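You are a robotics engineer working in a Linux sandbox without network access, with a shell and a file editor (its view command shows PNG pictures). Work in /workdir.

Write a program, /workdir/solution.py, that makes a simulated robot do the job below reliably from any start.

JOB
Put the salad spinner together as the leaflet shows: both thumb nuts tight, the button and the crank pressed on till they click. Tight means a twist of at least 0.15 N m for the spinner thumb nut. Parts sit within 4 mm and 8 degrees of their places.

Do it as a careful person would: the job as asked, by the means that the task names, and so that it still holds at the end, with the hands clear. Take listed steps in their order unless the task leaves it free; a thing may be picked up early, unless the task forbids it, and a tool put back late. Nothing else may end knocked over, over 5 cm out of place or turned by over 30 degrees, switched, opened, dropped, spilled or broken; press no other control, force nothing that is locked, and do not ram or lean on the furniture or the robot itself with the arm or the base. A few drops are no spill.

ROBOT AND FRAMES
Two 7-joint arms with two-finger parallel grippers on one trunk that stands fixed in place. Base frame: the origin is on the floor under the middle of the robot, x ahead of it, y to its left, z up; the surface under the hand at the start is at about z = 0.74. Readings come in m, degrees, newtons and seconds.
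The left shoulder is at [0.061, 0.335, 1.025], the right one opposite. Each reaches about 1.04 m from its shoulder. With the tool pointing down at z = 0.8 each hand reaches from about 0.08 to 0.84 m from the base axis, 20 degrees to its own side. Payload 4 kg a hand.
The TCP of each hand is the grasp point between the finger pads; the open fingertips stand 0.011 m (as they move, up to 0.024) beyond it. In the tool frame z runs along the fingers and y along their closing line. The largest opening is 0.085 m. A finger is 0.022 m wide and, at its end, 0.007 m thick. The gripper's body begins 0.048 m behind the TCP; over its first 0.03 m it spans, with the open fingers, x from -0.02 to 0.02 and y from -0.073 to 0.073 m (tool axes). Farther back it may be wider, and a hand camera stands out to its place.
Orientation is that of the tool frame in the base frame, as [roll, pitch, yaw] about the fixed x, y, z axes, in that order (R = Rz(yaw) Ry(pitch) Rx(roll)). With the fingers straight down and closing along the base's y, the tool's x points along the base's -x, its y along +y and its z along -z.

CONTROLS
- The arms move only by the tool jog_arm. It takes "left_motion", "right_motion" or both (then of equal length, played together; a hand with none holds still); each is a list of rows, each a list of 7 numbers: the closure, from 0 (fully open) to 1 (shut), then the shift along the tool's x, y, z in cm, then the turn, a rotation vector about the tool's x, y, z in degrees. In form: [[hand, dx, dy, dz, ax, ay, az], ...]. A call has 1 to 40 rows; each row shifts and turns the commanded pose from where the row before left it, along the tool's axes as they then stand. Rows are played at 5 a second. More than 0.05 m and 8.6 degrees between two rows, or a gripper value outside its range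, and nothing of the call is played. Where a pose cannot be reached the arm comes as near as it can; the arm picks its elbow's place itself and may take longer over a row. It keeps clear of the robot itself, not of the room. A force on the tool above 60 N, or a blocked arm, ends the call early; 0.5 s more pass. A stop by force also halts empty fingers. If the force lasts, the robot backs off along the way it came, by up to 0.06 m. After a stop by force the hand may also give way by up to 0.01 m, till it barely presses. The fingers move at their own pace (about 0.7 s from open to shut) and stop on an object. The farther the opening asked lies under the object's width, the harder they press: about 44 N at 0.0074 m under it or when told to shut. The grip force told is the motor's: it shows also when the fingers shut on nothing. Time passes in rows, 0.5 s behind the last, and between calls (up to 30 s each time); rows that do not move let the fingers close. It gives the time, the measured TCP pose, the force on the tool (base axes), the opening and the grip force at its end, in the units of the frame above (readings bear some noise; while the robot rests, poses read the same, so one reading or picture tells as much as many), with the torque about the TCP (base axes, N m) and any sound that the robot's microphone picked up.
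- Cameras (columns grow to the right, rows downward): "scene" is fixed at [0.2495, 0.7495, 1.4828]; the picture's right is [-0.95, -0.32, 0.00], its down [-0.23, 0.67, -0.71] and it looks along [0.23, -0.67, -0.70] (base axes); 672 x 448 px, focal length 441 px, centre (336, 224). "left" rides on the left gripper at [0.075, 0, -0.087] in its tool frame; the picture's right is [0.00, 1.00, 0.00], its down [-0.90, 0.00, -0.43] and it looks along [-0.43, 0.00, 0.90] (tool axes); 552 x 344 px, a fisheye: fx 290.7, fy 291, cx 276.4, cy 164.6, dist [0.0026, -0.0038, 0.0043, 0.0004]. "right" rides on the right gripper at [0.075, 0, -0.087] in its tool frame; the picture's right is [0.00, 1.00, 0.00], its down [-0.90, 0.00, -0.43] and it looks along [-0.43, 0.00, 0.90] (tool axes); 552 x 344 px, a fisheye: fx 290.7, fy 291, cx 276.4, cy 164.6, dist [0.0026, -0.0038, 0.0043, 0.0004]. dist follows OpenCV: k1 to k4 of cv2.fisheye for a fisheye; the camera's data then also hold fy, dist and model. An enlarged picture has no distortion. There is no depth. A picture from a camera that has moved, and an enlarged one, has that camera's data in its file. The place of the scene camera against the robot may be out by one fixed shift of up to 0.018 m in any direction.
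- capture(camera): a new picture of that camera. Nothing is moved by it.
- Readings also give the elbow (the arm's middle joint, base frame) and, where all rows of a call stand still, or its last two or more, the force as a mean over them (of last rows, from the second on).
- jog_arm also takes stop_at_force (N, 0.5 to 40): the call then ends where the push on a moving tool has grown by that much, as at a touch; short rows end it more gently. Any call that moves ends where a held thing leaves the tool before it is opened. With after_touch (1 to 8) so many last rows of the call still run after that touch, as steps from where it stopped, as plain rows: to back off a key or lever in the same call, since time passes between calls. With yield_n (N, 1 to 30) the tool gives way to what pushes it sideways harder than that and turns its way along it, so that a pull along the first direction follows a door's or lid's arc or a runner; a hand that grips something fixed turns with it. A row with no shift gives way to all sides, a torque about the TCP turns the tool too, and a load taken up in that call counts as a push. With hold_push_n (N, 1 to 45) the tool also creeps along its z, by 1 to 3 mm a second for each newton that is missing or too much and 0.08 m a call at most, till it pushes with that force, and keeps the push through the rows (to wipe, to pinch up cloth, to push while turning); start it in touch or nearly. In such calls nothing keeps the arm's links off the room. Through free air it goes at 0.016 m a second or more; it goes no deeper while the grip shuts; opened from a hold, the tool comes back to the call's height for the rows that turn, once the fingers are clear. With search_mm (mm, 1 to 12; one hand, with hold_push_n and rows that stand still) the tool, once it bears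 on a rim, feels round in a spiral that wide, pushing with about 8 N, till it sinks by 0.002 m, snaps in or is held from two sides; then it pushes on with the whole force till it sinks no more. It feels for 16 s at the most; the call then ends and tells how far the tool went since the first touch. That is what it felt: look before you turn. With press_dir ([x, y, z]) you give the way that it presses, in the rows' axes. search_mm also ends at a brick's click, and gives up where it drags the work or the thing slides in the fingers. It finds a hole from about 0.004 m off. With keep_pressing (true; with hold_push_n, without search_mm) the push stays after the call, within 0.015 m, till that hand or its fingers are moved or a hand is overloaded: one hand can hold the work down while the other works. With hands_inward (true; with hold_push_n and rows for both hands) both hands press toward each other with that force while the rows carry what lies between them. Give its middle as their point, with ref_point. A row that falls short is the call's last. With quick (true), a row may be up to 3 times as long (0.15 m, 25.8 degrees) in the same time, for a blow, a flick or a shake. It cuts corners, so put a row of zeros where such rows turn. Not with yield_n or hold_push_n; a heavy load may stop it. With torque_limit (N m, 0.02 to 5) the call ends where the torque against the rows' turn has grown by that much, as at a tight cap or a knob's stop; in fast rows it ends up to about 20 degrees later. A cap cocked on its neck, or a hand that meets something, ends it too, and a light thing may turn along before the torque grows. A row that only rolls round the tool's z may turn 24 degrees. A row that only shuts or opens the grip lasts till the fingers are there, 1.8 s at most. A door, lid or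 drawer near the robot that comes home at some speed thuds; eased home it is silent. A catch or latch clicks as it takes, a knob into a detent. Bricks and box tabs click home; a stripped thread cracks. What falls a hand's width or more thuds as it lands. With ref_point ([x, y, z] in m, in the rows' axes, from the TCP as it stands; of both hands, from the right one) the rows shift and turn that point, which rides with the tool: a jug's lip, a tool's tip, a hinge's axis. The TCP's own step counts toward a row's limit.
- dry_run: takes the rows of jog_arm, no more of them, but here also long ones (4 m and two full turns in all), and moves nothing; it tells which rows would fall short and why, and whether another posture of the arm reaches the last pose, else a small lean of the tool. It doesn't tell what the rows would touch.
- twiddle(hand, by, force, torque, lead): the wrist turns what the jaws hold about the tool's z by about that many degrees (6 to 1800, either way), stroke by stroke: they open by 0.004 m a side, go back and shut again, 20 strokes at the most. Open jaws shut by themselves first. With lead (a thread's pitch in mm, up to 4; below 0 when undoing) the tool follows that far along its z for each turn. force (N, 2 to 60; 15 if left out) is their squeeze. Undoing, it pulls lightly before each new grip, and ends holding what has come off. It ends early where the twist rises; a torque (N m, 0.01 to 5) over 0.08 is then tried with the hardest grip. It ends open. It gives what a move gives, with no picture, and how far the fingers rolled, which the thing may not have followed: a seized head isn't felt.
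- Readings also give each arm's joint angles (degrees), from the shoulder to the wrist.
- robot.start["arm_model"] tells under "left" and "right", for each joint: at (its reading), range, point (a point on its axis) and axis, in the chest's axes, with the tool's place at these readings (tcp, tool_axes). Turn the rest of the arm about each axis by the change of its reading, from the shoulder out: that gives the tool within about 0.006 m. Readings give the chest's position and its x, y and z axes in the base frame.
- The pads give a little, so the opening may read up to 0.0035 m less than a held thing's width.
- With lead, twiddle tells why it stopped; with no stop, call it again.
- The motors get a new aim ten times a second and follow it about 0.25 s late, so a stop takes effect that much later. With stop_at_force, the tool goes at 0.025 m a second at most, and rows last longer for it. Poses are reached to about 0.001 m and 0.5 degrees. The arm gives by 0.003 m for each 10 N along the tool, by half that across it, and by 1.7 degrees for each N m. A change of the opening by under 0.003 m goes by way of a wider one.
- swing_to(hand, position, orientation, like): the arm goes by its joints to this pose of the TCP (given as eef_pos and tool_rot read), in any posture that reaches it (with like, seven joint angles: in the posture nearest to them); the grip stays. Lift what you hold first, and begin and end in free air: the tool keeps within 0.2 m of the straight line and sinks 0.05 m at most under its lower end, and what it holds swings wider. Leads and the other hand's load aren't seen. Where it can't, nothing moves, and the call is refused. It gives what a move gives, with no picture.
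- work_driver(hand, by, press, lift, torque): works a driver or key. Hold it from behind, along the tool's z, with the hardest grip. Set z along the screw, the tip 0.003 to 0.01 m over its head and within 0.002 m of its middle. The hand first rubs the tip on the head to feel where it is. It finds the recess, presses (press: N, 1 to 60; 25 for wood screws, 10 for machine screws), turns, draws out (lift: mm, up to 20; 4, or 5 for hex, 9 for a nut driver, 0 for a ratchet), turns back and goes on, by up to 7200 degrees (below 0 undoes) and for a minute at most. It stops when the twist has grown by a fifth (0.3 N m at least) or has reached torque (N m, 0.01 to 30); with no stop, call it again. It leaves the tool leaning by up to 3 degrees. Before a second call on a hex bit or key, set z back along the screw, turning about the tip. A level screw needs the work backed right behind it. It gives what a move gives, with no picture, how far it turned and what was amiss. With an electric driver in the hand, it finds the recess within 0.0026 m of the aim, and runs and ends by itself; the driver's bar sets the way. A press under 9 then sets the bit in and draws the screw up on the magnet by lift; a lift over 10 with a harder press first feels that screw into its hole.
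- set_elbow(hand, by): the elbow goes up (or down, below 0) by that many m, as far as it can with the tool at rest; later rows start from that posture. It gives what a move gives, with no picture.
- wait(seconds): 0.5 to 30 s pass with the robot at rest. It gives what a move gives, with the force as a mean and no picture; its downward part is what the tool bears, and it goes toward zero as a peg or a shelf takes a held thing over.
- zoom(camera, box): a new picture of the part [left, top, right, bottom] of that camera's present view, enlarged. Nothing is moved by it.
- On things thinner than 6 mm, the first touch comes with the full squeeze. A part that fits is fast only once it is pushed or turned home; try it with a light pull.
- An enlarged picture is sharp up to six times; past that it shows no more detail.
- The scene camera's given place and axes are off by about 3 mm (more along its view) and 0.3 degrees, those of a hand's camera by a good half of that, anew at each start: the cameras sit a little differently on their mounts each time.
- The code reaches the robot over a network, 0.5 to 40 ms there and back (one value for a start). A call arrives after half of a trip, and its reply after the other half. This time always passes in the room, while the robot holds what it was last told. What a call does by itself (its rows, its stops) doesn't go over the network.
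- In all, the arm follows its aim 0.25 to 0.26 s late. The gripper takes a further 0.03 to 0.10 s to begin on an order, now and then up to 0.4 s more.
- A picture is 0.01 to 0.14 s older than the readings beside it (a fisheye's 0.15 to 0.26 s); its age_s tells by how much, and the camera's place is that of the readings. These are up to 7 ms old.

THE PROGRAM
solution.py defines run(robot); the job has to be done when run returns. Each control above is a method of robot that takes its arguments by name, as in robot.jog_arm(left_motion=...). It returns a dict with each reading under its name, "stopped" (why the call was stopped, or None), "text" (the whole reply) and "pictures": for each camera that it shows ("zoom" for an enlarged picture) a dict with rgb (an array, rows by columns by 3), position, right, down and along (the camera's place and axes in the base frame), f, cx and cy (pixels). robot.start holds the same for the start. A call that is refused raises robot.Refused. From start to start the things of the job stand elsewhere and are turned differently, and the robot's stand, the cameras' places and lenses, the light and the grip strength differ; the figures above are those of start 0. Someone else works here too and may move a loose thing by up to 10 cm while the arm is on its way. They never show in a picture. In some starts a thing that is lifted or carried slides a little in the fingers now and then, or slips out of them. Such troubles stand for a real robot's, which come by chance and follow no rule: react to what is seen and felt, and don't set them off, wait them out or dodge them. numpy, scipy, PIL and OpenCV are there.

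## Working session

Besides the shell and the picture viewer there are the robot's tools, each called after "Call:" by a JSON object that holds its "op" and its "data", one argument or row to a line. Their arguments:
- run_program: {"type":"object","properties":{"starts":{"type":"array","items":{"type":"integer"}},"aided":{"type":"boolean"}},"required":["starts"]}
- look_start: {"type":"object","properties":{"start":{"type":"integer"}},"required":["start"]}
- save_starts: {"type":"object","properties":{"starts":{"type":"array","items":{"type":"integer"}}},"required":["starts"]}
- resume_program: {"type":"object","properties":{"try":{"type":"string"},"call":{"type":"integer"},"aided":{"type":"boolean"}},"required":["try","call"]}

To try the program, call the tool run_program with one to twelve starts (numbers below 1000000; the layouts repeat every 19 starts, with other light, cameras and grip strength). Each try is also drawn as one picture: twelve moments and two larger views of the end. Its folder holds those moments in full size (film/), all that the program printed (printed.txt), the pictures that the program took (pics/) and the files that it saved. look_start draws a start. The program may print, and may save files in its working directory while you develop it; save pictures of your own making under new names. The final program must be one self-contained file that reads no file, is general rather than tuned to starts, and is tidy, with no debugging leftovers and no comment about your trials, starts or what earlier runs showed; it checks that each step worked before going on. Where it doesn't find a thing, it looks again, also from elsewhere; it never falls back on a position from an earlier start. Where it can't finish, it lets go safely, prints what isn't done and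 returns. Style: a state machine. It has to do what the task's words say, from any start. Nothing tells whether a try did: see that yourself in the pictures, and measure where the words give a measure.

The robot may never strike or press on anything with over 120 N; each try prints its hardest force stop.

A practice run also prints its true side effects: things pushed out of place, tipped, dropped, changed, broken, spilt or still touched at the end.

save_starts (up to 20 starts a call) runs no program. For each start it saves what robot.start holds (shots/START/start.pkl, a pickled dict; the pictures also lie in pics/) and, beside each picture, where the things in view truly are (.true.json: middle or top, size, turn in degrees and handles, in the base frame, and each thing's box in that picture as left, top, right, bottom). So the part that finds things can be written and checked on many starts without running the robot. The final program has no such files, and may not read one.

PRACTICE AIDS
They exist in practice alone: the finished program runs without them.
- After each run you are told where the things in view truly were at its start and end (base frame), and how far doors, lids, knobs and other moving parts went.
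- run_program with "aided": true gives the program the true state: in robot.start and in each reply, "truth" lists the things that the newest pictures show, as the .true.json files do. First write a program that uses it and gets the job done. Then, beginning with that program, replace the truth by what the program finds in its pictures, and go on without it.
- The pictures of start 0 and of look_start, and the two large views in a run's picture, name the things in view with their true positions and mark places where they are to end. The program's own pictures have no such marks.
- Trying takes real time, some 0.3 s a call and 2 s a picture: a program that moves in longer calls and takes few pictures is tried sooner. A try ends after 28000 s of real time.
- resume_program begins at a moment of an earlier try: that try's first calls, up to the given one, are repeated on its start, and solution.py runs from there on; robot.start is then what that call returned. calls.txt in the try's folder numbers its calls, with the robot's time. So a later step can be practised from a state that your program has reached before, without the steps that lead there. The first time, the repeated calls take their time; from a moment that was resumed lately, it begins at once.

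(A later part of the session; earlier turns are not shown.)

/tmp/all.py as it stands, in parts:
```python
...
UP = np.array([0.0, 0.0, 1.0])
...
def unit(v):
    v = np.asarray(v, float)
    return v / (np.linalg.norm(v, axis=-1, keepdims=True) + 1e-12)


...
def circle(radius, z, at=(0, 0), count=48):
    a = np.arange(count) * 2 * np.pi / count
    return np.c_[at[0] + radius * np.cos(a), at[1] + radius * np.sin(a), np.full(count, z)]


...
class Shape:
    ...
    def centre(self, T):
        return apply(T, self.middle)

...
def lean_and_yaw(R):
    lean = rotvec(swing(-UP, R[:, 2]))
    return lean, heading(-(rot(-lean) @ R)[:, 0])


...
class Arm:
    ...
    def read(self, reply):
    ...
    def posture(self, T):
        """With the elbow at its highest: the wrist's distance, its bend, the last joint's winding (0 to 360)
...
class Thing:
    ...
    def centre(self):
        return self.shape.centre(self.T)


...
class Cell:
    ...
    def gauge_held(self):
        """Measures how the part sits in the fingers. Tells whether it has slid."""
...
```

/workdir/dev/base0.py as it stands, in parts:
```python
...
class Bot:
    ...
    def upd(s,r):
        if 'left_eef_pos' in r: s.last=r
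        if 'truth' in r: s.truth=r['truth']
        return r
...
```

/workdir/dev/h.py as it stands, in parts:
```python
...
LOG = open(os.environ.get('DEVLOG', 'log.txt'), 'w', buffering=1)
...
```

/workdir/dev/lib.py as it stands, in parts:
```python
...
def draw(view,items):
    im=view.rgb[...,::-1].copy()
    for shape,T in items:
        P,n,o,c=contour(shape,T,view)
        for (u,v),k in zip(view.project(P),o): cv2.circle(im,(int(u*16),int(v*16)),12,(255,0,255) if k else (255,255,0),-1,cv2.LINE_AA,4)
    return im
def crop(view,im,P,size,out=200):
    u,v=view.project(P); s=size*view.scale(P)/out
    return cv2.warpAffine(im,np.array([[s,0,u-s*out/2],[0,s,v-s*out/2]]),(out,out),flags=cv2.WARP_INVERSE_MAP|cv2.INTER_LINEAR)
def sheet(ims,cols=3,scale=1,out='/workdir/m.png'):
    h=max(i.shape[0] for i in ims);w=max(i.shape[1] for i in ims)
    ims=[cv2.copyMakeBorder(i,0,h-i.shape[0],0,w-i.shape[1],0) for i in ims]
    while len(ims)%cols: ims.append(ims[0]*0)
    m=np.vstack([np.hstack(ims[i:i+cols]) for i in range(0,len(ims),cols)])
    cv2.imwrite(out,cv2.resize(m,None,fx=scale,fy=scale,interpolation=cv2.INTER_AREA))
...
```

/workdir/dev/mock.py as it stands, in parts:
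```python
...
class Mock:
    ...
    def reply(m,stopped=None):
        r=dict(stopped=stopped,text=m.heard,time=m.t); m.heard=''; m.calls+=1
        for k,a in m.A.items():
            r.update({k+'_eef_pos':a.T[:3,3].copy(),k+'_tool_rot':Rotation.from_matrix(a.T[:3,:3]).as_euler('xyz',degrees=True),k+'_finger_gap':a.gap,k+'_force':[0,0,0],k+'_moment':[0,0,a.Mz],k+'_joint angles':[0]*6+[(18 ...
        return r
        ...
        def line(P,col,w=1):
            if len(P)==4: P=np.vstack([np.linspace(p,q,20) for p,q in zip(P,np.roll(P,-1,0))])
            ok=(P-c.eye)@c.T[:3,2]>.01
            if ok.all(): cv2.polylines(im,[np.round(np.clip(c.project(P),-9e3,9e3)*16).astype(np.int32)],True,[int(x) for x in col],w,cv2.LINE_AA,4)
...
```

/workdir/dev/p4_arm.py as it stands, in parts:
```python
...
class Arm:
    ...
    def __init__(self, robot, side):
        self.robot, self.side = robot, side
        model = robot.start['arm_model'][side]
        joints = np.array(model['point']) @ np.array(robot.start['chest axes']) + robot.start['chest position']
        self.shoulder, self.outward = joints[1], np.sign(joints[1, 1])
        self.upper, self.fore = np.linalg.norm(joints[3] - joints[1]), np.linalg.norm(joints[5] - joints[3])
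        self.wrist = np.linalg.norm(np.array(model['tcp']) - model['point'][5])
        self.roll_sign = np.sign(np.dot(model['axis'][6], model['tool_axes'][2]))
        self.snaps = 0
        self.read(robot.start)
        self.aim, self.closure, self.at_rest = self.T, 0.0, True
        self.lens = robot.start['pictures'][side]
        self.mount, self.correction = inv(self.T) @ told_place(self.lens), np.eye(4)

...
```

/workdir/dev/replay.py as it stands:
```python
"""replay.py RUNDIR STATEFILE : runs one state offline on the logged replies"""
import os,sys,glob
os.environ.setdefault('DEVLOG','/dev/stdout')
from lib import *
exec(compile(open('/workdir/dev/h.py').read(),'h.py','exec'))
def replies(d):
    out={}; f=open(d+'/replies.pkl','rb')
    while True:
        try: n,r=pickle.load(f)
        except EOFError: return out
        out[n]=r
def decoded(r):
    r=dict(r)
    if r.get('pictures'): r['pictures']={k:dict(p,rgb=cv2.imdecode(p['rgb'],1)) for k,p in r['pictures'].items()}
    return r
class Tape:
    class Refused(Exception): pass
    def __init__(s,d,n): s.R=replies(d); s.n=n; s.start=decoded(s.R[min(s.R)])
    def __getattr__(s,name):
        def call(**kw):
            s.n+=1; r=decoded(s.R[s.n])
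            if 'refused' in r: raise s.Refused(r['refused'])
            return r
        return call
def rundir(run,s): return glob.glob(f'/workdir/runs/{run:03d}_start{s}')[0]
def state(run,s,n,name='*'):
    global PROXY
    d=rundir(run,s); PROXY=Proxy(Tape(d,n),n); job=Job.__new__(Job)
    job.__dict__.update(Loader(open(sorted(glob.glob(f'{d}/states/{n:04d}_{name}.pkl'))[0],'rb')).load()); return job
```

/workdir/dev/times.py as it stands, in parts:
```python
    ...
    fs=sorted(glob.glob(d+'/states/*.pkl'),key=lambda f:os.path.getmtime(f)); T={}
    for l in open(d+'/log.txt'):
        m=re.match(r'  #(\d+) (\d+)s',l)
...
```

```bash
cd /workdir/dev; cat > /tmp/n1.py <<'EOF'
from replay import *
R=replies(rundir(15,2))
import re
L={int(m[1]):l for l in open(rundir(15,2)+'/log.txt') if (m:=re.match(r'  #(\d+) ',l))}
ims=[]
for a,b in ((470,660),(722,950)):
    tot=0; last=None; pts=[]
    for n in range(a,b):
        r=R[n]
        if 'left_tool_rot' not in r: continue
        y=lean_and_yaw(Rotation.from_euler('xyz',r['left_tool_rot'],degrees=True).as_matrix())[1]
        g=r['left_gripper_force']>10
        if g and last is not None: tot+=(last-y+10)%360-10
        last=y if g else None
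        if g: pts.append((tot,r['left_moment'][2],'w' if 'wait' in L[n] else 's' if r['stopped'] else 'j',r['left_eef_pos'][2]))
    im=np.full((300,1000,3),255,np.uint8)
    for v in (0,.1,.2,.3): cv2.line(im,(0,int(220-v*600)),(1000,int(220-v*600)),(200,200,200)); cv2.putText(im,str(v),(0,int(218-v*600)),0,.4,(0,0,0))
    for t in range(0,500,50): cv2.putText(im,str(-t),(int(980-t*2),295),0,.4,(0,0,0))
    for t,m,k,z in pts: cv2.circle(im,(int(980+(t-tot)*2),int(220-m*600)),3,dict(w=(255,0,0),s=(0,160,0),j=(0,0,255))[k],-1)
    ims.append(im); print(tot)
cv2.imwrite('/workdir/m.png',np.vstack(ims))
EOF
PYTHONPATH=. python3 /tmp/n1.py
```

```text
Traceback (most recent call last):
  File "/tmp/n1.py", line 1, in <module>
    from replay import *
  File "/workdir/dev/replay.py", line 4, in <module>
    from lib import *
  File "/workdir/dev/lib.py", line 5, in <module>
    exec(compile(src,'/tmp/all.py','exec'))
    ~~~~^^^^^^^^^^^^^^^^^^^^^^^^^^^^^^^^^^^
  File "/tmp/all.py", line 12, in <module>
    import cv2
ModuleNotFoundError: No module named 'cv2'
```

View /workdir/m.png

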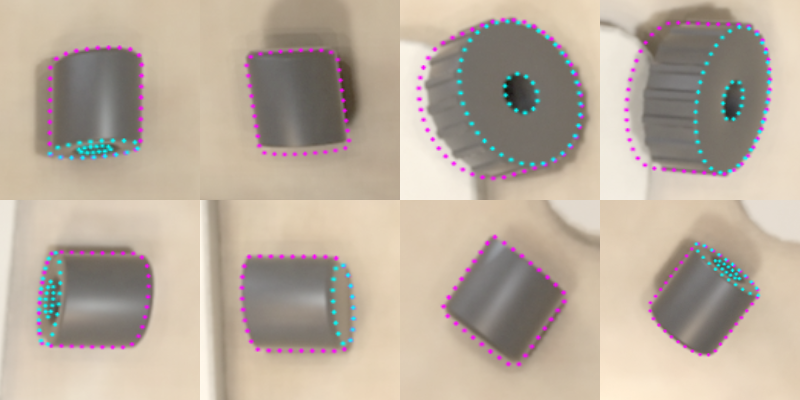

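```bash
cd /workdir/dev; cat > py <<'EOF'
#!/bin/bash
PYTHONPATH=/workdir/dev:$PYTHONPATH exec python3 "$@"
EOF
chmod +x py; ./py /tmp/n1.py
```

```text
2363.5017453317137
2410.00191986888
```

View /workdir/m.png

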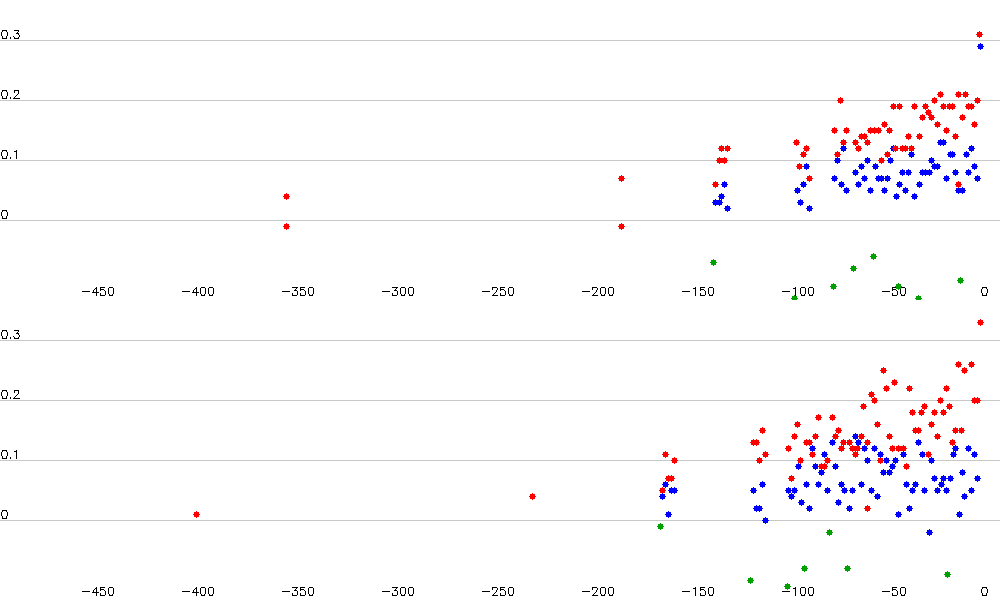

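```bash
cd /workdir/runs; for s in 0 2 3 7; do echo "--- $s"; grep "^==" 015_start$s/log.txt | awk '{n=$NF; if(p=="fit") printf "%s:%d ", q, n-m; p=$(NF-2); q=$2; m=n} END{print ""}'; done; awk '/== 3 lid take/,/== 4 red pinion prepare/' 015_start3/log.txt | grep -v "wait\|zoom" | sed -E 's/ el \[[^]]*\]//; s/stopped in row ([0-9]+).*/STOP\1/; s/ j7 [-0-9]+//; s/Mz[-0-9.]+ //' | cut -c1-150 | head -48
```

```text
--- 0
0:20 1:21 2:8 3:8 4:9 5:32 6:64 7:17 8:8 
--- 2
0:9 1:40 2:8 3:8 4:9 5:9 6:36 7:17 8:8 9:9 10:20 11:9 12:10 
--- 3
0:9 1:50 2:8 3:11 4:9 5:9 6:36 
--- 7
0:23 1:8 2:8 3:8 4:9 5:9 6:27 
== 3 lid take call 262
  #263 427s r jog_7  [ 550.2 -207.7  818.2] yaw169.8 [-0.2 -0.1] F [ 0.5  0.  -1.2] gap23.1/0N 
    best_fit[take] q0.80 lid c[ 530.5 -194.3  768.9] foot745.9 tilt0.3 yaw-90.2 | err [-0.5  0.7 -2.5] true tilt 0 yaw -90.0
  #266 430s r jog_3 stop=5.0 [ 551.5 -208.3  803.5] yaw169.9 [-0.2 -0.1] F [ 0.5  0.  -0.1] gap23.1/0N 
  #267 432s r jog_10 stop=5.0 [ 551.2 -208.2  782.8] yaw169.9 [-0.1  0.3] F [-0.3  0.5 -0.3] gap23.1/0N 
  #268 433s r jog_1  [ 551.1 -208.3  782.9] yaw170.0 [-0.1  0.3] F [-0.5 -0.5  0.4] gap8.7/43N 
  #269 435s r jog_5  [ 551.6 -208.4  799.8] yaw169.9 [-0.2  0.2] F [-0.3  0.7 -1.2] gap8.7/43N 
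== 3 lid carry call 269
  #270 436s r jog_4  [ 550.3 -207.2  890.6] yaw169.9 [-0.1  0.3] F [-1.  -0.2 -1.1] gap8.7/43N 
  #271 438s r jog_7  [556.6  14.5 912.8] yaw166.4 [0.  0.1] F [ 0.  -0.5 -1.4] gap8.7/43N 
  #272 439s r jog_2 stop=7 [556.8  16.3 907. ] yaw166.4 [0.2 0.1] F [-0.7  0.  -1.1] gap8.7/42N 
== 3 lid fit call 272
    best_fit[gauge_held] q0.50 lid c[536.8  31.4 892.7] foot869.7 tilt0.5 yaw-92.7 | err [-0.2  0.4  5. ] true tilt 4 yaw -91.0
    best_fit[gauge_held] q0.89 lid c[536.1  31.7 891.6] foot868.7 tilt3.9 yaw-91.0 | err [-0.9  0.7 -1.1] true tilt 4 yaw -91.0
  #275 445s r jog_1 stop=7 [558.4  16.  907.6] yaw164.0 [1.4 3.9] F [ 0.   1.4 -0.9] gap8.7/43N 
    best_fit[gauge_held] q0.88 lid c[537.1  32.3 893.5] foot870.5 tilt0.1 yaw-93.4 | err [-0.9  1.3 -1.7] true tilt 0 yaw -94.0
    best_fit[gauge_held] q0.88 lid c[537.1  32.3 893.5] foot870.5 tilt0.1 yaw-93.3 | err [-0.9  1.3 -1.7] true tilt 0 yaw -94.0
  #278 450s r jog_1  [558.2  15.7 907.5] yaw164.0 [1.3 3.8] F [ 0.7  0.2 -0.1] gap8.7/42N 
  #279 451s r jog_4 stop=5.0 [558.   14.2 898.5] yaw163.4 [1.3 3.7] F [ 0.1  0.4 -1.3] gap8.7/43N 
  #280 453s r jog_4 stop=5.0 [557.1  15.6 892.4] yaw163.8 [1.4 3.9] F [ 0.3  0.9 -0.5] gap8.7/42N 
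  #281 459s r jog_30 stop=5.0 [557.9  15.6 868.1] yaw163.8 [1.3 3.8] F [0.7 0.9 0.1] gap8.7/43N STOP29
  #282 460s r jog_1  [557.1  15.  868. ] yaw163.8 [1.3 3.9] F [ 0.1 -0.8 -0.1] gap16.7/0N 
  #283 461s r jog_3  [559.6  15.3 903.7] yaw163.8 [1.3 3.8] F [-0.6 -0.5  0.5] gap16.7/0N 
== 3 lid check call 283
  #284 462s r jog_1  [560.   15.5 915.9] yaw163.8 [1.3 3.9] F [-0.6  0.  -0.6] gap16.7/0N 
  #285 463s r jog_4  [ 544.7  -45.6 1038.4] yaw179.8 [0.2 0.1] F [ 0.3 -0.1 -0.5] gap16.7/0N 
  #286 464s r jog_1  [ 544.7  -45.3 1038.7] yaw179.8 [0.2 0.1] F [-0.3  0.5  1.5] gap85.2/0N 
  #289 467s r jog_5  [ 485.7  107.5 1042.3] yaw179.8 [ -0.2 -17.9] F [ 0.2 -0.6 -0.1] gap85.2/0N 
    best_fit[gauge_spinner] q0.88 bare lid c[537.1  31.2 858.8] foot830.8 tilt0.0 yaw-93.8 | err [0.1 0.2 7.8] true tilt 0 yaw -94.0
    best_fit[gauge_spinner] q0.88 bare lid c[537.1  31.2 858.8] foot830.8 tilt0.0 yaw-93.8 | err [0.1 0.2 7.8] true tilt 0 yaw -94.0
    best_fit[sits] q0.88 lid c[537.1  31.3 853.8] foot830.8 tilt0.2 yaw-93.8 | err [ 0.1  0.3 -2.5] true tilt 0 yaw -94.0
    best_fit[gauge_seat] q0.63 drive disc c[536.7  31.9 837.8] foot816.8 tilt0.2 yaw-93.8 | err [-0.3 -0.1 -2.4] true tilt 0 yaw -111.0
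== 4 red pinion prepare call 291
```

```bash
cd /workdir/runs; cat > /workdir/dev/seg <<'EOF'
#!/bin/bash
# seg RUN_START 'from' 'to'
awk "/$2/{f=1} f{print} f&&/$3/&&!/$2/{exit}" /workdir/runs/$1/log.txt | grep -v "wait\|zoom" | sed -E 's/ el \[[^]]*\]//; s/stopped in row ([0-9]+)[^:]*: (.{22}).*/STOP\1 \2/; s/ j7 [-0-9]+//; s/Mz[-0-9.]+ //; s/ +/ /g; s/\[ /[/g; s/ \]/]/g; s/best_fit//; s/true tilt/tt/; s/stop=/s/' | cut -c1-170
EOF
chmod +x /workdir/dev/seg; cd /workdir/dev; ./seg 015_start3 '== 1 basket fit' '== 2' | grep -v "jog_1 \[\|jog_2 \[" | head -36; echo; ./seg 015_start0 '== 6 orange crank gear fit' '== 7' | grep -v "jog_1 \[\|jog_2 \[" | head -40
```

```text
== 1 basket fit call 158
 [gauge_held] q0.58 basket c[544.3 27. 818.] foot779.0 tilt0.2 yaw-32.1 | err [0.3 -1. 0.7] tt 1 yaw -156.0
 [gauge_held] q0.68 basket c[548.6 23.8 812.8] foot774.0 tilt5.1 yaw-33.0 | err [4.6 -4.2 -10.7] tt 1 yaw -156.0
 #161 273s l jog_2 s7 [538.4 30.2 812.] yaw149.3 [-3.2 -4.] F [-0.2 -0.4 -0.3] gap27.5/43N 
 [gauge_held] q0.12 basket c[542.6 26.9 815.7] foot776.7 tilt0.5 yaw-31.6 | err [4.6 -4.1 2.] tt 5 yaw -155.0
 [gauge_held] q0.59 basket c[546.3 25.3 812.7] foot773.8 tilt3.8 yaw-31.1 | err [8.3 -5.7 -5.3] tt 5 yaw -155.0
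 #165 277s l jog_2 s5.0 [534.9 32.1 806.4] yaw149.2 [-4.9 -7.9] F [1. -1. -0.4] gap27.5/43N 
 #166 278s l jog_3 s5.0 [535.7 32.6 799.6] yaw149.2 [-4.8 -7.9] F [0.2 0.8 -1.7] gap27.5/43N 
 #167 281s l jog_21 s5.0 [536.3 32.6 791.] yaw149.2 [-4.8 -7.5] F [-0.5 -0.4 -0.9] gap27.5/43N STOP13 the force on the tool 
 #168 283s l jog_7 [535.5 32.5 816.1] yaw149.3 [-4.8 -7.5] F [-0.2 0.5 -0.8] gap27.5/42N 
 [gauge_held] q0.12 basket c[543.3 27.7 816.9] foot777.9 tilt0.9 yaw-31.1 | err [7.3 -5.3 2.7] tt 6 yaw -155.0
 [gauge_held] q0.72 basket c[541.8 28.2 810.9] foot771.9 tilt1.6 yaw-30.7 | err [5.8 -4.8 -4.3] tt 6 yaw -155.0
 #171 287s l jog_2 s7 [538.2 31.7 821.9] yaw148.3 [-5.3 -8.8] F [-0.3 -0.2 -1.6] gap27.5/42N 
 [gauge_held] q0.13 basket c[544.6 26.9 816.9] foot777.9 tilt0.8 yaw-31.5 | err [6.6 -5.1 -1.2] tt 7 yaw -156.0
 [gauge_held] q0.64 basket c[544.5 27. 821.3] foot783.9 tilt16.7 yaw-32.1 | err [6.5 -5. -15.8] tt 7 yaw -156.0
 #174 290s l jog_3 [537.1 31.6 821.6] yaw148.3 [3.1 5.6] F [-0.1 0.2 -1.] gap27.5/43N 
 #175 292s l jog_4 s5.0 [537.4 31.3 810.] yaw148.4 [3.5 5.7] F [-0.6 -0.6 -1.5] gap27.5/43N 
 #176 293s l jog_3 s5.0 [537.5 31.4 804.3] yaw148.4 [3.5 5.7] F [0. 0.7 -0.7] gap27.5/43N 
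 #177 297s l jog_21 s5.0 [538. 31.4 792.9] yaw148.4 [3.5 5.7] F [-0.2 -0.1 -0.4] gap27.5/43N STOP17 the force on the tool 
 #178 298s l jog_3 [536.3 32.4 803.6] yaw148.4 [3.5 5.7] F [-0.5 0.9 -1.] gap27.5/43N 
 #180 302s l jog_21 s5.0 [539.4 31.1 792.7] yaw148.3 [3.5 5.6] F [-0.6 -0.4 -0.3] gap27.5/43N STOP15 the force on the tool 
 #181 303s l jog_3 [540. 31.3 804.3] yaw148.3 [3.5 5.6] F [0.8 -0.3 -0.7] gap27.5/43N 
 #183 308s l jog_21 s5.0 [537.3 33.2 792.9] yaw148.3 [3.3 5.4] F [0.7 -0.3 0.] gap27.5/43N STOP16 the force on the tool 
 #184 309s l jog_3 [537.4 32.9 804.7] yaw148.3 [3.4 5.4] F [0.2 0.1 -0.7] gap27.5/42N 
 #186 313s l jog_21 s5.0 [537.7 32.7 792.9] yaw148.3 [3.2 5.2] F [0. 1. 0.] gap27.5/43N STOP16 the force on the tool 
 #187 314s l jog_3 [537. 33. 805.] yaw148.4 [3.6 5.4] F [-0.6 -0.1 -1.3] gap27.5/43N 
 #189 319s l jog_22 s5.0 [536. 31.9 793.] yaw148.3 [3.2 5.6] F [0. -0.1 0.] gap27.5/43N STOP16 the force on the tool 
 #190 320s l jog_3 [534.9 32.1 804.8] yaw148.3 [3.3 5.7] F [0.2 -0.1 -0.8] gap27.5/42N 
 #192 325s l jog_22 s5.0 [537.9 29.8 792.6] yaw148.4 [3.6 5.5] F [-0.2 -0.2 0.] gap27.5/43N STOP17 the force on the tool 
 #193 326s l jog_3 [536.2 31.2 803.2] yaw148.4 [3.6 5.5] F [0.5 -0.3 -0.6] gap27.5/43N 
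 #195 331s l jog_21 s5.0 [537.3 30.2 792.4] yaw148.4 [3.6 5.5] F [0.4 0.8 0.2] gap27.5/43N STOP17 the force on the tool 
 #196 333s l jog_7 [538.4 30.4 820.] yaw148.4 [3.6 5.5] F [-0.2 -0.2 -1.4] gap27.5/43N 
 [gauge_held] q0.44 basket c[543.4 26.7 817.1] foot778.1 tilt1.8 yaw-32.3 | err [3.4 -3.3 2.7] tt 9 yaw -156.0
 [gauge_held] q0.75 basket c[545. 26.2 815.1] foot776.3 tilt6.6 yaw-32.3 | err [5. -3.8 -5.3] tt 9 yaw -156.0
 #199 336s l jog_1 s7 [537.3 32. 819.5] yaw148.9 [0.2 -0.3] F [0. 0.2 -0.8] gap27.5/43N 
 [gauge_held] q0.23 basket c[544.5 27.5 816.1] foot777.1 tilt0.7 yaw-31.7 | err [6.5 -3.5 -8.8] tt 2 yaw -155.0

== 6 orange crank gear fit call 388
 [gauge_held] q0.68 orange crank gear c[388.1 -126.1 897.8] foot877.8 tilt0.6 yaw65.2 | err [0.1 -0.1 1.6] tt 2 yaw -83.0
 [gauge_held] q0.79 orange crank gear c[385.5 -127.5 894.3] foot874.3 tilt5.1 yaw65.5 | err [-2.5 -1.5 -3.4] tt 2 yaw -83.0
 #391 635s r jog_2 s7 [396.1 -121. 925.7] yaw-145.6 [-8.7 12.1] F [-0.2 0.6 0.3] gap11.1/44N 
 [gauge_held] q0.78 orange crank gear c[388.4 -125.6 898.1] foot878.1 tilt0.2 yaw64.7 | err [-2.6 -1.6 -1.] tt 3 yaw -83.0
 [gauge_held] q0.79 orange crank gear c[389.1 -125. 898.9] foot878.9 tilt0.8 yaw64.4 | err [-1.9 -1. -0.4] tt 3 yaw -83.0
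 [take_aim] q0.85 bare lid c[383.2 -71.7 861.3] foot833.3 tilt0.0 yaw-85.2 | err [0.2 1.3 10.3] tt 0 yaw -86.0
 #396 640s r jog_4 s5.0 [395.9 -120.9 916.8] yaw-145.6 [-8.7 12.1] F [-0.5 -0.5 0.3] gap11.1/44N 
 #397 641s r jog_4 s5.0 [395.6 -122. 910.9] yaw-145.5 [-8.2 12.2] F [0. 0.7 0.] gap11.1/43N 
 #398 644s r jog_25 s5.0 [395.9 -121.5 903.9] yaw-145.5 [-8.2 12.2] F [0.6 -0.9 0.2] gap11.1/44N STOP11 the force on the tool 
 #399 645s r jog_6 [396.1 -121.3 925.] yaw-145.5 [-8.2 12.1] F [0. 0.2 -0.3] gap11.1/44N 
 [gauge_held] q0.77 orange crank gear c[388.2 -126. 896.9] foot876.9 tilt0.3 yaw64.7 | err [-2.8 -1. -1.2] tt 3 yaw -83.0
 [gauge_held] q0.79 orange crank gear c[389.3 -125.2 898.3] foot878.3 tilt1.2 yaw63.9 | err [-1.7 -0.2 -0.1] tt 3 yaw -83.0
 [take_aim] q0.85 bare lid c[383.1 -71.8 861.3] foot833.3 tilt0.0 yaw-85.3 | err [0.1 1.2 10.3] tt 0 yaw -86.0
 #404 650s r jog_3 s5.0 [395.4 -120.4 915.8] yaw-145.6 [-8.7 12.1] F [-0.3 -0.8 -0.1] gap11.1/44N 
 #405 651s r jog_3 s5.0 [395.6 -121.7 910.] yaw-145.5 [-8.2 12.2] F [0.2 0.1 -0.5] gap11.1/44N 
 #406 654s r jog_24 s5.0 [395.8 -120.7 903.8] yaw-145.5 [-8.2 12.2] F [-0.7 0.1 0.4] gap11.1/44N STOP10 the force on the tool 
 #409 658s r jog_25 s5.0 [396.7 -120.6 903.9] yaw-145.6 [-8.9 12.5] F [0. 0.6 1.1] gap11.1/44N STOP10 the force on the tool 
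 #412 662s r jog_25 s5.0 [395.7 -120. 903.8] yaw-145.5 [-8.2 12.2] F [0.2 0. 0.3] gap11.1/44N STOP10 the force on the tool 
 #415 666s r jog_24 s5.0 [394.7 -119.5 903.8] yaw-145.5 [-8.7 12.] F [0.6 -0.4 -0.2] gap11.1/44N STOP10 the force on the tool 
 #418 671s r jog_25 s5.0 [393.8 -121.9 901.9] yaw-145.5 [-8.5 12.6] F [-0.8 -0.4 -0.1] gap11.1/44N STOP13 the force on the tool 
 #419 672s r jog_3 [393.7 -121.1 910.9] yaw-145.5 [-8.5 12.5] F [-0.1 0.5 0.2] gap11.1/44N 
 #421 676s r jog_25 s5.0 [394.2 -121.9 902.3] yaw-145.6 [-8.3 12.1] F [-0.8 -0.2 0.9] gap11.1/44N STOP11 the force on the tool 
 #424 680s r jog_25 s5.0 [396. -122.4 904.2] yaw-145.6 [-8.8 11.9] F [-0.5 -0.5 1.3] gap11.1/44N STOP10 the force on the tool 
 #425 681s r jog_6 [396.5 -122.2 925.3] yaw-145.5 [-8.9 12.2] F [-0.1 -1.6 -0.7] gap11.1/44N 
 [gauge_held] q0.76 orange crank gear c[388.5 -127.1 897.3] foot877.3 tilt0.6 yaw64.7 | err [-2.5 -1.1 -1.] tt 4 yaw -83.0
 [gauge_held] q0.78 orange crank gear c[389.3 -126.5 898.2] foot878.2 tilt2.1 yaw64.6 | err [-1.7 -0.5 -0.5] tt 4 yaw -83.0
 [take_aim] q0.85 bare lid c[383.5 -71.4 861.3] foot833.3 tilt0.0 yaw-85.1 | err [0.5 0.6 10.3] tt 0 yaw -86.0
 #430 687s r jog_3 s5.0 [398.5 -120.4 916.4] yaw-145.5 [-8.3 12.] F [0.1 0.6 -0.3] gap11.1/44N 
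 #431 688s r jog_4 s5.0 [398.1 -120.2 909.7] yaw-145.5 [-8.3 12.] F [1.9 0. -0.8] gap11.1/44N 
 #432 690s r jog_24 s5.0 [398.2 -120.3 904.1] yaw-145.5 [-8.3 12.] F [0.8 -0.5 0.2] gap11.1/44N STOP10 the force on the tool 
 #435 694s r jog_24 s5.0 [398.8 -118.9 903.8] yaw-145.5 [-8.2 11.9] F [0. 0.5 0.1] gap11.1/43N STOP9 the force on the tool 
 #438 699s r jog_25 s5.0 [396.3 -117.8 904.] yaw-145.5 [-8.4 12.4] F [0.2 -0.5 1.4] gap11.1/44N STOP11 the force on the tool 
 #441 703s r jog_24 s5.0 [394.7 -118.6 904.1] yaw-145.5 [-8.2 11.9] F [-0.3 -0.2 0.1] gap11.1/44N STOP10 the force on the tool 
 #444 707s r jog_25 s5.0 [394.7 -118.5 904.2] yaw-145.5 [-8.2 11.9] F [0.4 -0.1 0.2] gap11.1/44N STOP10 the force on the tool 
 #447 713s r jog_25 s5.0 [392.9 -121.9 895.6] yaw-145.5 [-8.2 11.9] F [-0.2 -0.4 0.9] gap11.1/44N STOP20 the force on the tool 
 #448 714s r jog_4 [393.2 -120.9 910.2] yaw-145.6 [-8.7 11.9] F [-0.6 -0.3 -0.3] gap11.1/44N 
 #450 720s r jog_24 s5.0 [394. -121.6 889.2] yaw-145.5 [-8.3 12.1] F [-0.7 0. 0.2] gap11.1/43N STOP23 the force on the tool 
 #452 722s r jog_3 [401.6 -116.5 923.2] yaw-145.6 [-8.2 12.] F [-0.3 0.7 0.6] gap18.5/0N 
== 6 orange crank gear check call 452
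```

```bash
cd /workdir/runs; for s in 0 2 3 7; do echo "--- $s"; grep -A8 "^== .* fit call" 015_start$s/log.txt | grep "^==\|gauge_held" | awk '/^==/{n=0; name=$2; next} {n++; if(n<=2){match($0,/q[0-9.]+/); q=substr($0,RSTART,RLENGTH); match($0,/ tilt[0-9.]+/); t=substr($0,RSTART+5,RLENGTH-5); match($0,/err .*tilt [0-9]+/); e=substr($0,RSTART+4,RLENGTH-4); gsub(/ +/," ",e); gsub(/true tilt /,"tt",e); printf "%s %s t%s %s%s", (n==1?name:" |"), q, t, e, (n==2?"\n":"")}}'; done
```

```text
--- 0
0 q0.49 t2.3 [-0.3 -0.1 0. ] tt0 | q0.79 t0.2 [-1.3 0.2 0.1] tt0
1 q0.50 t0.5 [-0.4 0.6 -0.5] tt0 | q0.75 t7.5 [ 1.3 -1.7 -11.5] tt0
2 q0.87 t0.6 [-1.3 0.2 -0.5] tt1 | q0.88 t0.6 [-1.4 0.2 -0.5] tt1
3 q0.87 t2.5 [1. 0.5 2.4] tt3 | q0.88 t2.5 [1. 0.5 2.3] tt3
4 q0.88 t0.4 [ 1. 0.3 -0.1] tt2 | q0.89 t0.8 [ 0.8 0.6 -0.5] tt2
5 q0.90 t1.2 [-0.5 -0.4 -0.7] tt2 | q0.91 t2.4 [-0.2 0.3 -0.1] tt2
6 q0.68 t0.6 [ 0.1 -0.1 1.6] tt2 | q0.79 t5.1 [-2.5 -1.5 -3.4] tt2
7 q0.77 t0.2 [-0.2 0.2 1.2] tt1 | q0.81 t1.3 [-0.7 -1.3 -1.2] tt1
8 q0.89 t0.1 [0.7 0.4 0.8] tt0 | q0.90 t0.2 [0.7 0.3 0.7] tt0
--- 2
0 q0.75 t0.5 [-1.2 0.1 -0.4] tt1 | q0.79 t0.7 [-1.1 0.5 0.5] tt1
1 q0.39 t0.7 [-1.6 0.5 -2.1] tt0 | q0.58 t0.8 [-1. 0.3 -0.5] tt0
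2 q0.83 t0.2 [-0.5 0.7 -0.1] tt0 | q0.84 t0.2 [-0.5 0.8 -0.1] tt0
3 q0.87 t0.2 [-0.1 -0. 0.3] tt0 | q0.87 t0.3 [-0.1 0. 0.2] tt0
4 q0.91 t0.1 [ 0.2 0.7 -0.5] tt1 | q0.92 t0.2 [-0. 1.1 -1.1] tt1
5 q0.89 t0.7 [-0.2 -0.8 -1.3] tt0 | q0.91 t0.5 [-0.8 -2. -3. ] tt0
6 q0.63 t0.3 [-0.9 -0.4 0.1] tt0 | q0.79 t2.7 [-3.3 -2.8 -6.3] tt0
7 q0.68 t1.3 [ 0.1 -0.8 -0.9] tt1 | q0.77 t2.3 [ 0. -2. -3.7] tt1
8 q0.82 t0.1 [0.4 0.4 0.9] tt0 | q0.87 t0.2 [ 0.4 -0.4 0.4] tt0
9 q0.81 t0.5 [-0.6 1. 0.6] tt2 | q0.83 t0.5 [-1.3 1.5 -0.4] tt2
10 q0.70 t0.8 [1.2 0.2 0.3] tt1 | q0.77 t1.3 [-3.1 0.4 -2.4] tt1
11 q0.81 t1.1 [-1.5 0.8 -1.5] tt1 | q0.83 t1.2 [-1.5 0.7 -1.4] tt1
12 q0.85 t0.2 [ 1. -0.4 1.1] tt1 | q0.86 t0.2 [ 1. -0.4 1.3] tt1
--- 3
0 q0.87 t1.0 [-0.5 -0.4 -0.4] tt1 | q0.88 t1.1 [-0.7 -0.4 -0.6] tt1
1 q0.58 t0.2 [ 0.3 -1. 0.7] tt1 | q0.68 t5.1 [ 4.6 -4.2 -10.7] tt1
2 q0.83 t0.4 [-0.4 -0.6 0.8] tt0 | q0.85 t0.3 [-0.6 -0.7 1. ] tt0
3 q0.50 t0.5 [-0.2 0.4 5. ] tt4 | q0.89 t3.9 [-0.9 0.7 -1.1] tt4
4 q0.89 t1.8 [-0.1 1.9 -2.1] tt3 | q0.91 t2.8 [-0.4 2.8 -3.1] tt3
5 q0.89 t0.6 [-0.6 -0.9 -2.1] tt1 | q0.90 t0.2 [-1.2 -1.6 -3.2] tt1
6 q0.60 t1.2 [-0.9 -0.2 -0.6] tt1 | q0.78 t3.1 [-4.2 -2.1 -7.8] tt1
--- 7
0 q0.86 t0.5 [-0.2 1.8 -1.3] tt1 | q0.87 t0.6 [-0. 1.7 -1. ] tt1
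1 q0.49 t0.0 [0. 0.9 0.2] tt0 | q0.59 t0.6 [-1.7 2.9 -2.8] tt0
2 q0.86 t0.3 [0.1 0.9 1.2] tt0 | q0.87 t0.5 [0.1 1. 1.1] tt0
3 q0.89 t0.3 [-1.3 -0.3 -2. ] tt0 | q0.89 t0.3 [-1.3 -0.4 -2. ] tt0
4 q0.90 t0.4 [-0.6 1.5 -3.5] tt1 | q0.91 t1.0 [-0.8 1.7 -3.9] tt1
5 q0.87 t0.3 [-0.4 -1.2 -1.8] tt2 | q0.89 t1.3 [-1. -2.2 -3.6] tt2
6 q0.72 t0.2 [-3.3 -0.9 -1.7] tt0 | q0.78 t4.7 [-6.7 -2.3 -7.6] tt0
```

```bash
cd /workdir/runs; for s in 0 2 3 7; do echo "--- $s"; grep "calibration" 015_start$s/log.txt | sed 's/array//g; s/ \+/ /g'; grep "\[take\]" 015_start$s/log.txt | sed -E 's/.*\] (q[0-9.]+) ([a-z ]+) c\[.*tilt([0-9.]+) .*err (.*) true tilt ([0-9]+).*/\2 \1 t\3\/\5 \4/; s/ +/ /g' | head -15 | tr '\n' ';'; echo; done
```

```text
--- 0
 calibration (([-1.2, -1.2, 1.9]), ([ 0.6, -0.9, -1. ]))
 calibration (([-1.4, -1.3, 1. ]), ([ 0.6, -0.4, -2. ]))
 calibration (([-0.3, 1.5, -0. ]), ([-2. , -0.2, -0.4]))
pivot bush q0.76 t0.3/0 [-1. -0.4 -0.8];basket q0.65 t0.5/0 [-1.6 0.7 -1.6];drive disc q0.87 t0.4/0 [-0.9 0.5 -1.4];lid q0.82 t0.2/0 [ 1.1 0.5 -0.8];red pinion q0.00 t0.2/0 [-26.1 53.5 -0.2];red pinion q0.87 t1.3/0 [1.5 0.1 0.1];blue idler gear q0.89 t2.9/0 [ 0.3 1.8 -2.3];orange crank gear q0.80 t1.3/0 [1.1 0.7 0.8];brake plunger q0.85 t0.9/0 [1.3 1. 1.1];gear cover q0.91 t0.2/0 [0.4 0.9 0.2];thumb nut q0.80 t1.0/0 [-0.5 0.5 0.1];thumb nut q0.82 t0.6/0 [-0.1 0.4 0.2];thumb nut q0.80 t0.7/0 [-0.1 -0.5 0.3];thumb nut q0.81 t0.9/0 [-0.7 0.1 -0.1];thumb nut q0.81 t0.7/0 [-1. 0. 0.1];
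--- 2
 calibration (([-0.9, -0.5, -1.2]), ([ 0.8, -1.1, -0. ]))
 calibration (([ 0.5, -0.1, 0.4]), ([0.2, 0.5, 0. ]))
pivot bush q0.79 t0.6/0 [-1.2 0.4 -1.2];basket q0.71 t0.1/0 [-1. 0.4 -1.5];drive disc q0.89 t0.2/0 [-1.2 0.5 -1. ];lid q0.83 t0.2/0 [-0. 0.2 -0.1];red pinion q0.92 t0.7/0 [ 0.4 -0.3 -0.7];blue idler gear q0.88 t0.9/0 [-0.2 0.1 -0.4];orange crank gear q0.78 t0.5/0 [-0.3 -0.4 0. ];brake plunger q0.81 t0.4/0 [ 0.1 0.8 -0.3];gear cover q0.86 t0.1/0 [ 0.5 -0. 0.2];thumb nut q0.77 t1.6/0 [-0.7 0.8 -0.2];thumb nut q0.78 t0.9/0 [-1.9 -0.3 -0.1];brake button q0.82 t0.8/0 [-1.2 0.6 -1.1];crank q0.83 t21.3/22 [-0.2 0.5 16.7];crank q0.77 t90.3/90 [-0.1 0.1 1.3];crank q0.77 t20.9/22 [ 0.4 0.8 16.8];
--- 3
 calibration (([-0.4, -0.5, 1.7]), ([ 0.6, -0. , 0.2]))
 calibration (([ 0.9, 0.3, -1.3]), ([0.1, 1.1, 0.6]))
pivot bush q0.83 t90.1/90 [-1.1 0.4 0.9];pivot bush q0.77 t0.7/0 [-0.6 -0.6 -0.3];basket q0.68 t0.1/0 [-0.1 -0.2 -0.6];basket q0.60 t0.6/0 [ 0. -0.4 -1.4];drive disc q0.86 t0.2/0 [-0.2 -0.5 -0.3];lid q0.80 t0.3/0 [-0.5 0.7 -2.5];red pinion q0.81 t30.1/29 [-0.4 0. -0.3];red pinion q0.87 t0.7/0 [-0.7 0.1 -1.7];blue idler gear q0.90 t0.7/0 [-0.4 -0.7 -1.9];orange crank gear q0.73 t0.6/0 [-0.3 0.5 0. ];
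--- 7
 calibration (([ 0.2, -0.5, 1. ]), ([0.5, 0.6, 0.9]))
 calibration (([ 0.2, -0.9, -2. ]), ([ 1.4, -0. , 0.2]))
pivot bush q0.75 t0.5/0 [-0.3 1. -1.3];basket q0.65 t0.3/0 [-0.3 1.4 -0.6];drive disc q0.87 t0.2/0 [-0.2 1.2 -0.1];lid q0.84 t0.0/0 [-1.1 -0.2 -2.3];red pinion q0.91 t0.4/0 [-1.9 -1.5 -2.7];red pinion q0.86 t1.2/0 [-0.2 -0.1 -1.9];blue idler gear q0.90 t1.7/0 [-0. 1. -2.5];blue idler gear q0.90 t1.8/0 [ 0.6 0. -1.4];orange crank gear q0.80 t0.5/0 [-1.6 0.9 -2.3];
```

```bash
cd /workdir/dev; cat >> replay.py <<'EOF'
def states(run,s,name): return [int(os.path.basename(f)[:4]) for f in sorted(glob.glob(f'{rundir(run,s)}/states/*_{name}.pkl'))]
def quiet():
    global LOG; LOG=open(os.devnull,'w')
def spy(name,store):
    f=globals()[name]
    def g(*a,**k):
        r=f(*a,**k); store.append((a,r)); return r
    globals()[name]=g
EOF
cat > /tmp/v1.py <<'EOF'
import replay; from replay import *
quiet(); ims=[]; got=[]; spy('best_fit',got)
for s,d in ((2,6),(3,6),(3,1),(2,7),(2,5),(2,10)):
    for n in states(15,s,'fit'):
        job=state(15,s,n,'fit')
        if job.done==d: break
    got.clear(); job.gauge_held(); (a,r)=got[0]; v=a[2][0]
    ims.append(crop(v,draw(v,[(a[0],r[1])]),a[0].centre(r[1]),min(a[0].size*1.2,.12),400))
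sheet(ims)
EOF
./py /tmp/v1.py
```

```text
Traceback (most recent call last):
  File "/tmp/v1.py", line 7, in <module>
    got.clear(); job.gauge_held(); (a,r)=got[0]; v=a[2][0]
                                         ~~~^^^
IndexError: list index out of range
```

View /workdir/m.png

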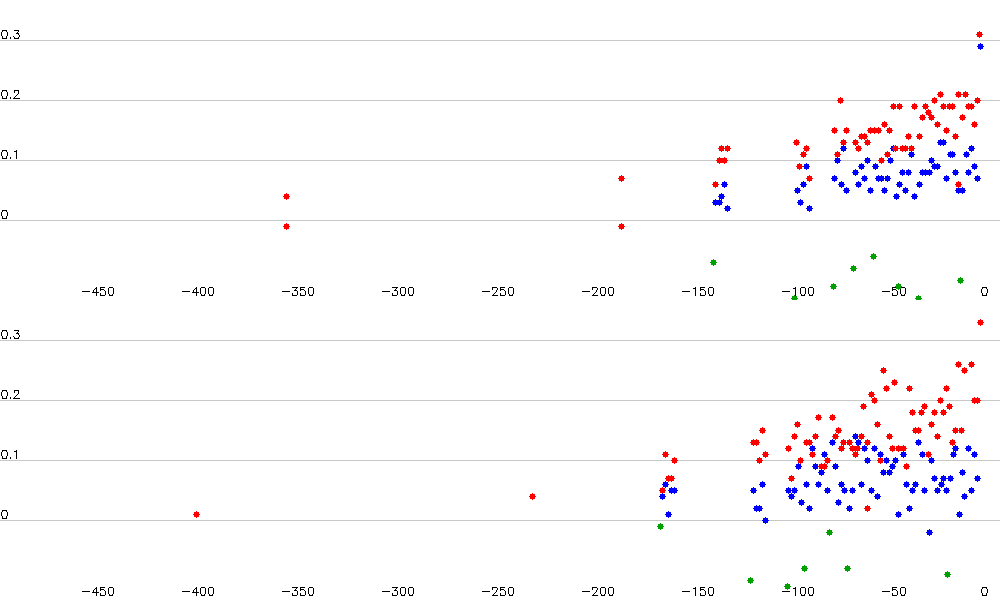

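```bash
cd /workdir/dev; sed -i "s#^from lib import \*#exec(open('/workdir/dev/lib.py').read())#" replay.py; sed -i 's#^PYTHONPATH#rm -f /workdir/m.png; PYTHONPATH#' py; ./py /tmp/v1.py
```

```text
(no output)
```

View /workdir/m.png

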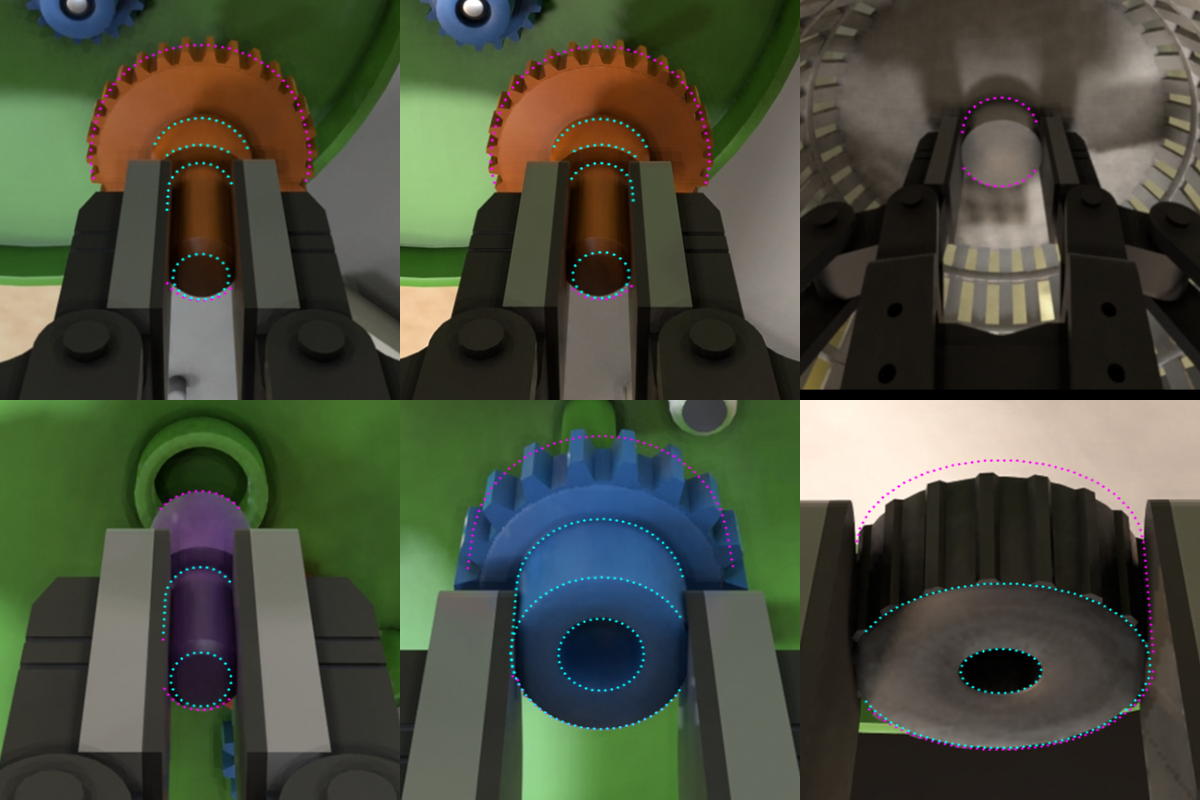

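```bash
cd /workdir/runs; grep "sightings drive\|sightings lid" 015_start0/log.txt | head -6 | sed 's/array//g; s/ \+/ /g' | cut -c1-200; cd ../dev; cat > /tmp/e1.py <<'EOF'
from replay import *
quiet()
for s in (0,2,3,7):
    R=replies(rundir(15,s)); job=state(15,s,0); out=[]
    for n,r in R.items():
        if 'left_elbow' not in r or n==0: continue
        for a in job.arms:
            old=a.T; a.read(r)
            if np.abs(old-a.T).max()<.02: continue
            W=a.T[:3,3]-a.wrist*a.T[:3,2]-a.shoulder; e=np.array(r[a.side+'_elbow'])-a.shoulder; h=unit(np.cross(UP,W)); u=np.cross(unit(W),h)
            sw=np.degrees(np.arctan2(e@h,e@u)); out.append((n,a.side[0],sw,a.posture(a.T)[2],a.winding,*r[a.side+'_joint angles'][:3],r[a.side+'_elbow'][1]))
    for k in 'lr':
        L=[o for o in out if o[1]==k]; last=0; txt=[]
        for o in L:
            if abs(o[2]-last)>14: txt.append('#%d sw%.0f w%.0f/%.0f j%.0f,%.0f,%.0f'%(o[0],*o[2:8])); last=o[2]
        print(s,k,'ely %.2f..%.2f'%(min(o[8] for o in L),max(o[8] for o in L)),' | '.join(txt[:14]))
print(job.left.robot.start['arm_model']['left']['range'],job.left.robot.start['arm_model']['left']['axis'][0],job.left.robot.start['arm_model']['left']['point'][:2])
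EOF
./py /tmp/e1.py
```

```text
0 l ely 0.06..0.57 #40 sw41 w131/131 j38,65,-20 | #41 sw0 w172/171 j-5,-0,4 | #101 sw-31 w303/246 j35,39,53 | #132 sw-14 w223/211 j62,24,31 | #161 sw5 w120/124 j42,39,-5 | #178 sw-12 w223/213 j60,23,27 | #541 sw25 w229/253 j97,-23,35 | #545 sw43 w184/216 j131,-34,97 | #557 sw65 w185/232 j175,-58,94 | #568 sw43 w239/276 j123,-33,37 | #571 sw58 w182/235 j166,-55,100 | #591 sw42 w231/268 j120,-31,43 | #594 sw60 w175/227 j166,-57,99 | #637 sw43 w231/269 j120,-32,42
0 r ely -0.57..-0.08 #8 sw-18 w181/168 j-23,26,-34 | #23 sw-35 w274/245 j-58,32,-65 | #26 sw0 w181/182 j-54,1,-51 | #43 sw-15 w181/169 j-42,15,-52 | #58 sw-35 w180/164 j-13,45,-43 | #64 sw-2 w181/181 j-69,2,-68 | #219 sw-23 w151/132 j-18,20,-64 | #225 sw-39 w165/143 j-12,40,-55 | #251 sw-24 w151/131 j-19,20,-64 | #258 sw-4 w199/197 j-80,4,-62 | #274 sw-20 w269/251 j-57,-31,13 | #277 sw5 w231/238 j-56,-22,-4 | #313 sw-10 w134/128 j33,24,-19 | #373 sw-42 w221/177 j19,-37,21
2 l ely -0.01..0.60 #28 sw20 w174/188 j-43,20,-50 | #40 sw59 w76/131 j-96,42,-105 | #43 sw30 w180/202 j-38,29,-58 | #46 sw4 w284/287 j-17,4,-49 | #52 sw35 w212/230 j10,40,-47 | #55 sw-7 w170/161 j-62,-6,-45 | #69 sw22 w259/280 j8,36,-36 | #81 sw37 w212/231 j9,41,-50 | #153 sw18 w194/208 j-29,17,-54 | #167 sw34 w184/207 j-0,46,-45 | #185 sw6 w153/157 j-63,7,-39 | #424 sw23 w196/212 j-12,28,-44 | #471 sw71 w94/145 j-24,62,-87 | #473 sw-24 w262/238 j45,33,43
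2 r ely -0.47..-0.07 #231 sw-15 w184/166 j42,40,-22 | #239 sw4 w72/75 j49,52,6 | #272 sw-11 w194/189 j39,49,-14 | #284 sw3 w119/122 j60,34,6 | #364 sw-19 w205/195 j36,48,-24 | #383 sw-1 w119/120 j57,35,0 | #404 sw-16 w223/216 j39,52,-19 | #415 sw3 w118/121 j60,35,6 | #1022 sw29 w164/188 j20,55,38 | #1031 sw14 w209/223 j30,40,23 | #1039 sw-15 w140/126 j66,-21,21 | #1045 sw20 w145/160 j59,27,39 | #1051 sw-5 w169/165 j59,-6,45 | #1054 sw16 w207/223 j60,46,23
3 l ely 0.19..0.74 #61 sw-21 w292/257 j-2,32,41 | #69 sw38 w331/312 j-81,75,-33 | #75 sw11 w214/223 j-35,19,-28 | #80 sw-22 w191/163 j-46,-19,-35 | #83 sw19 w176/201 j-32,38,-30 | #220 sw4 w180/182 j-17,9,-18 | #231 sw19 w179/192 j18,44,-26 | #249 sw-0 w169/168 j-9,-0,3
3 r ely -0.57..-0.09 #316 sw16 w134/153 j14,-26,-12 | #346 sw2 w128/130 j55,26,5 | #383 sw23 w180/196 j22,31,40 | #440 sw-30 w125/98 j92,-34,17 | #449 sw-51 w179/137 j107,-34,69
7 l ely 0.05..0.38 
7 r ely -0.54..-0.27 #5 sw-21 w181/166 j-38,20,-51 | #23 sw-38 w277/243 j-77,31,-78 | #26 sw-1 w181/181 j-67,2,-65 | #180 sw-23 w144/128 j11,28,-41 | #239 sw7 w196/205 j-52,-7,-32 | #242 sw-20 w179/157 j-13,42,-28 | #272 sw2 w186/190 j-22,-6,-13 | #300 sw-33 w216/184 j-15,33,-60 | #312 sw-18 w162/148 j-18,18,-48 | #369 sw2 w138/142 j1,-3,-38
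[[-175.0, 175.0], [-126.0, 126.0], [-175.0, 175.0], [2.0, 145.0], [-175.0, 175.0], [-117.0, 117.0], [-175.0, 175.0]] [0.0, 0.0, -1.0] [[0.06, 0.33, -0.1284], [0.0624, 0.3348, 0.0]]
```

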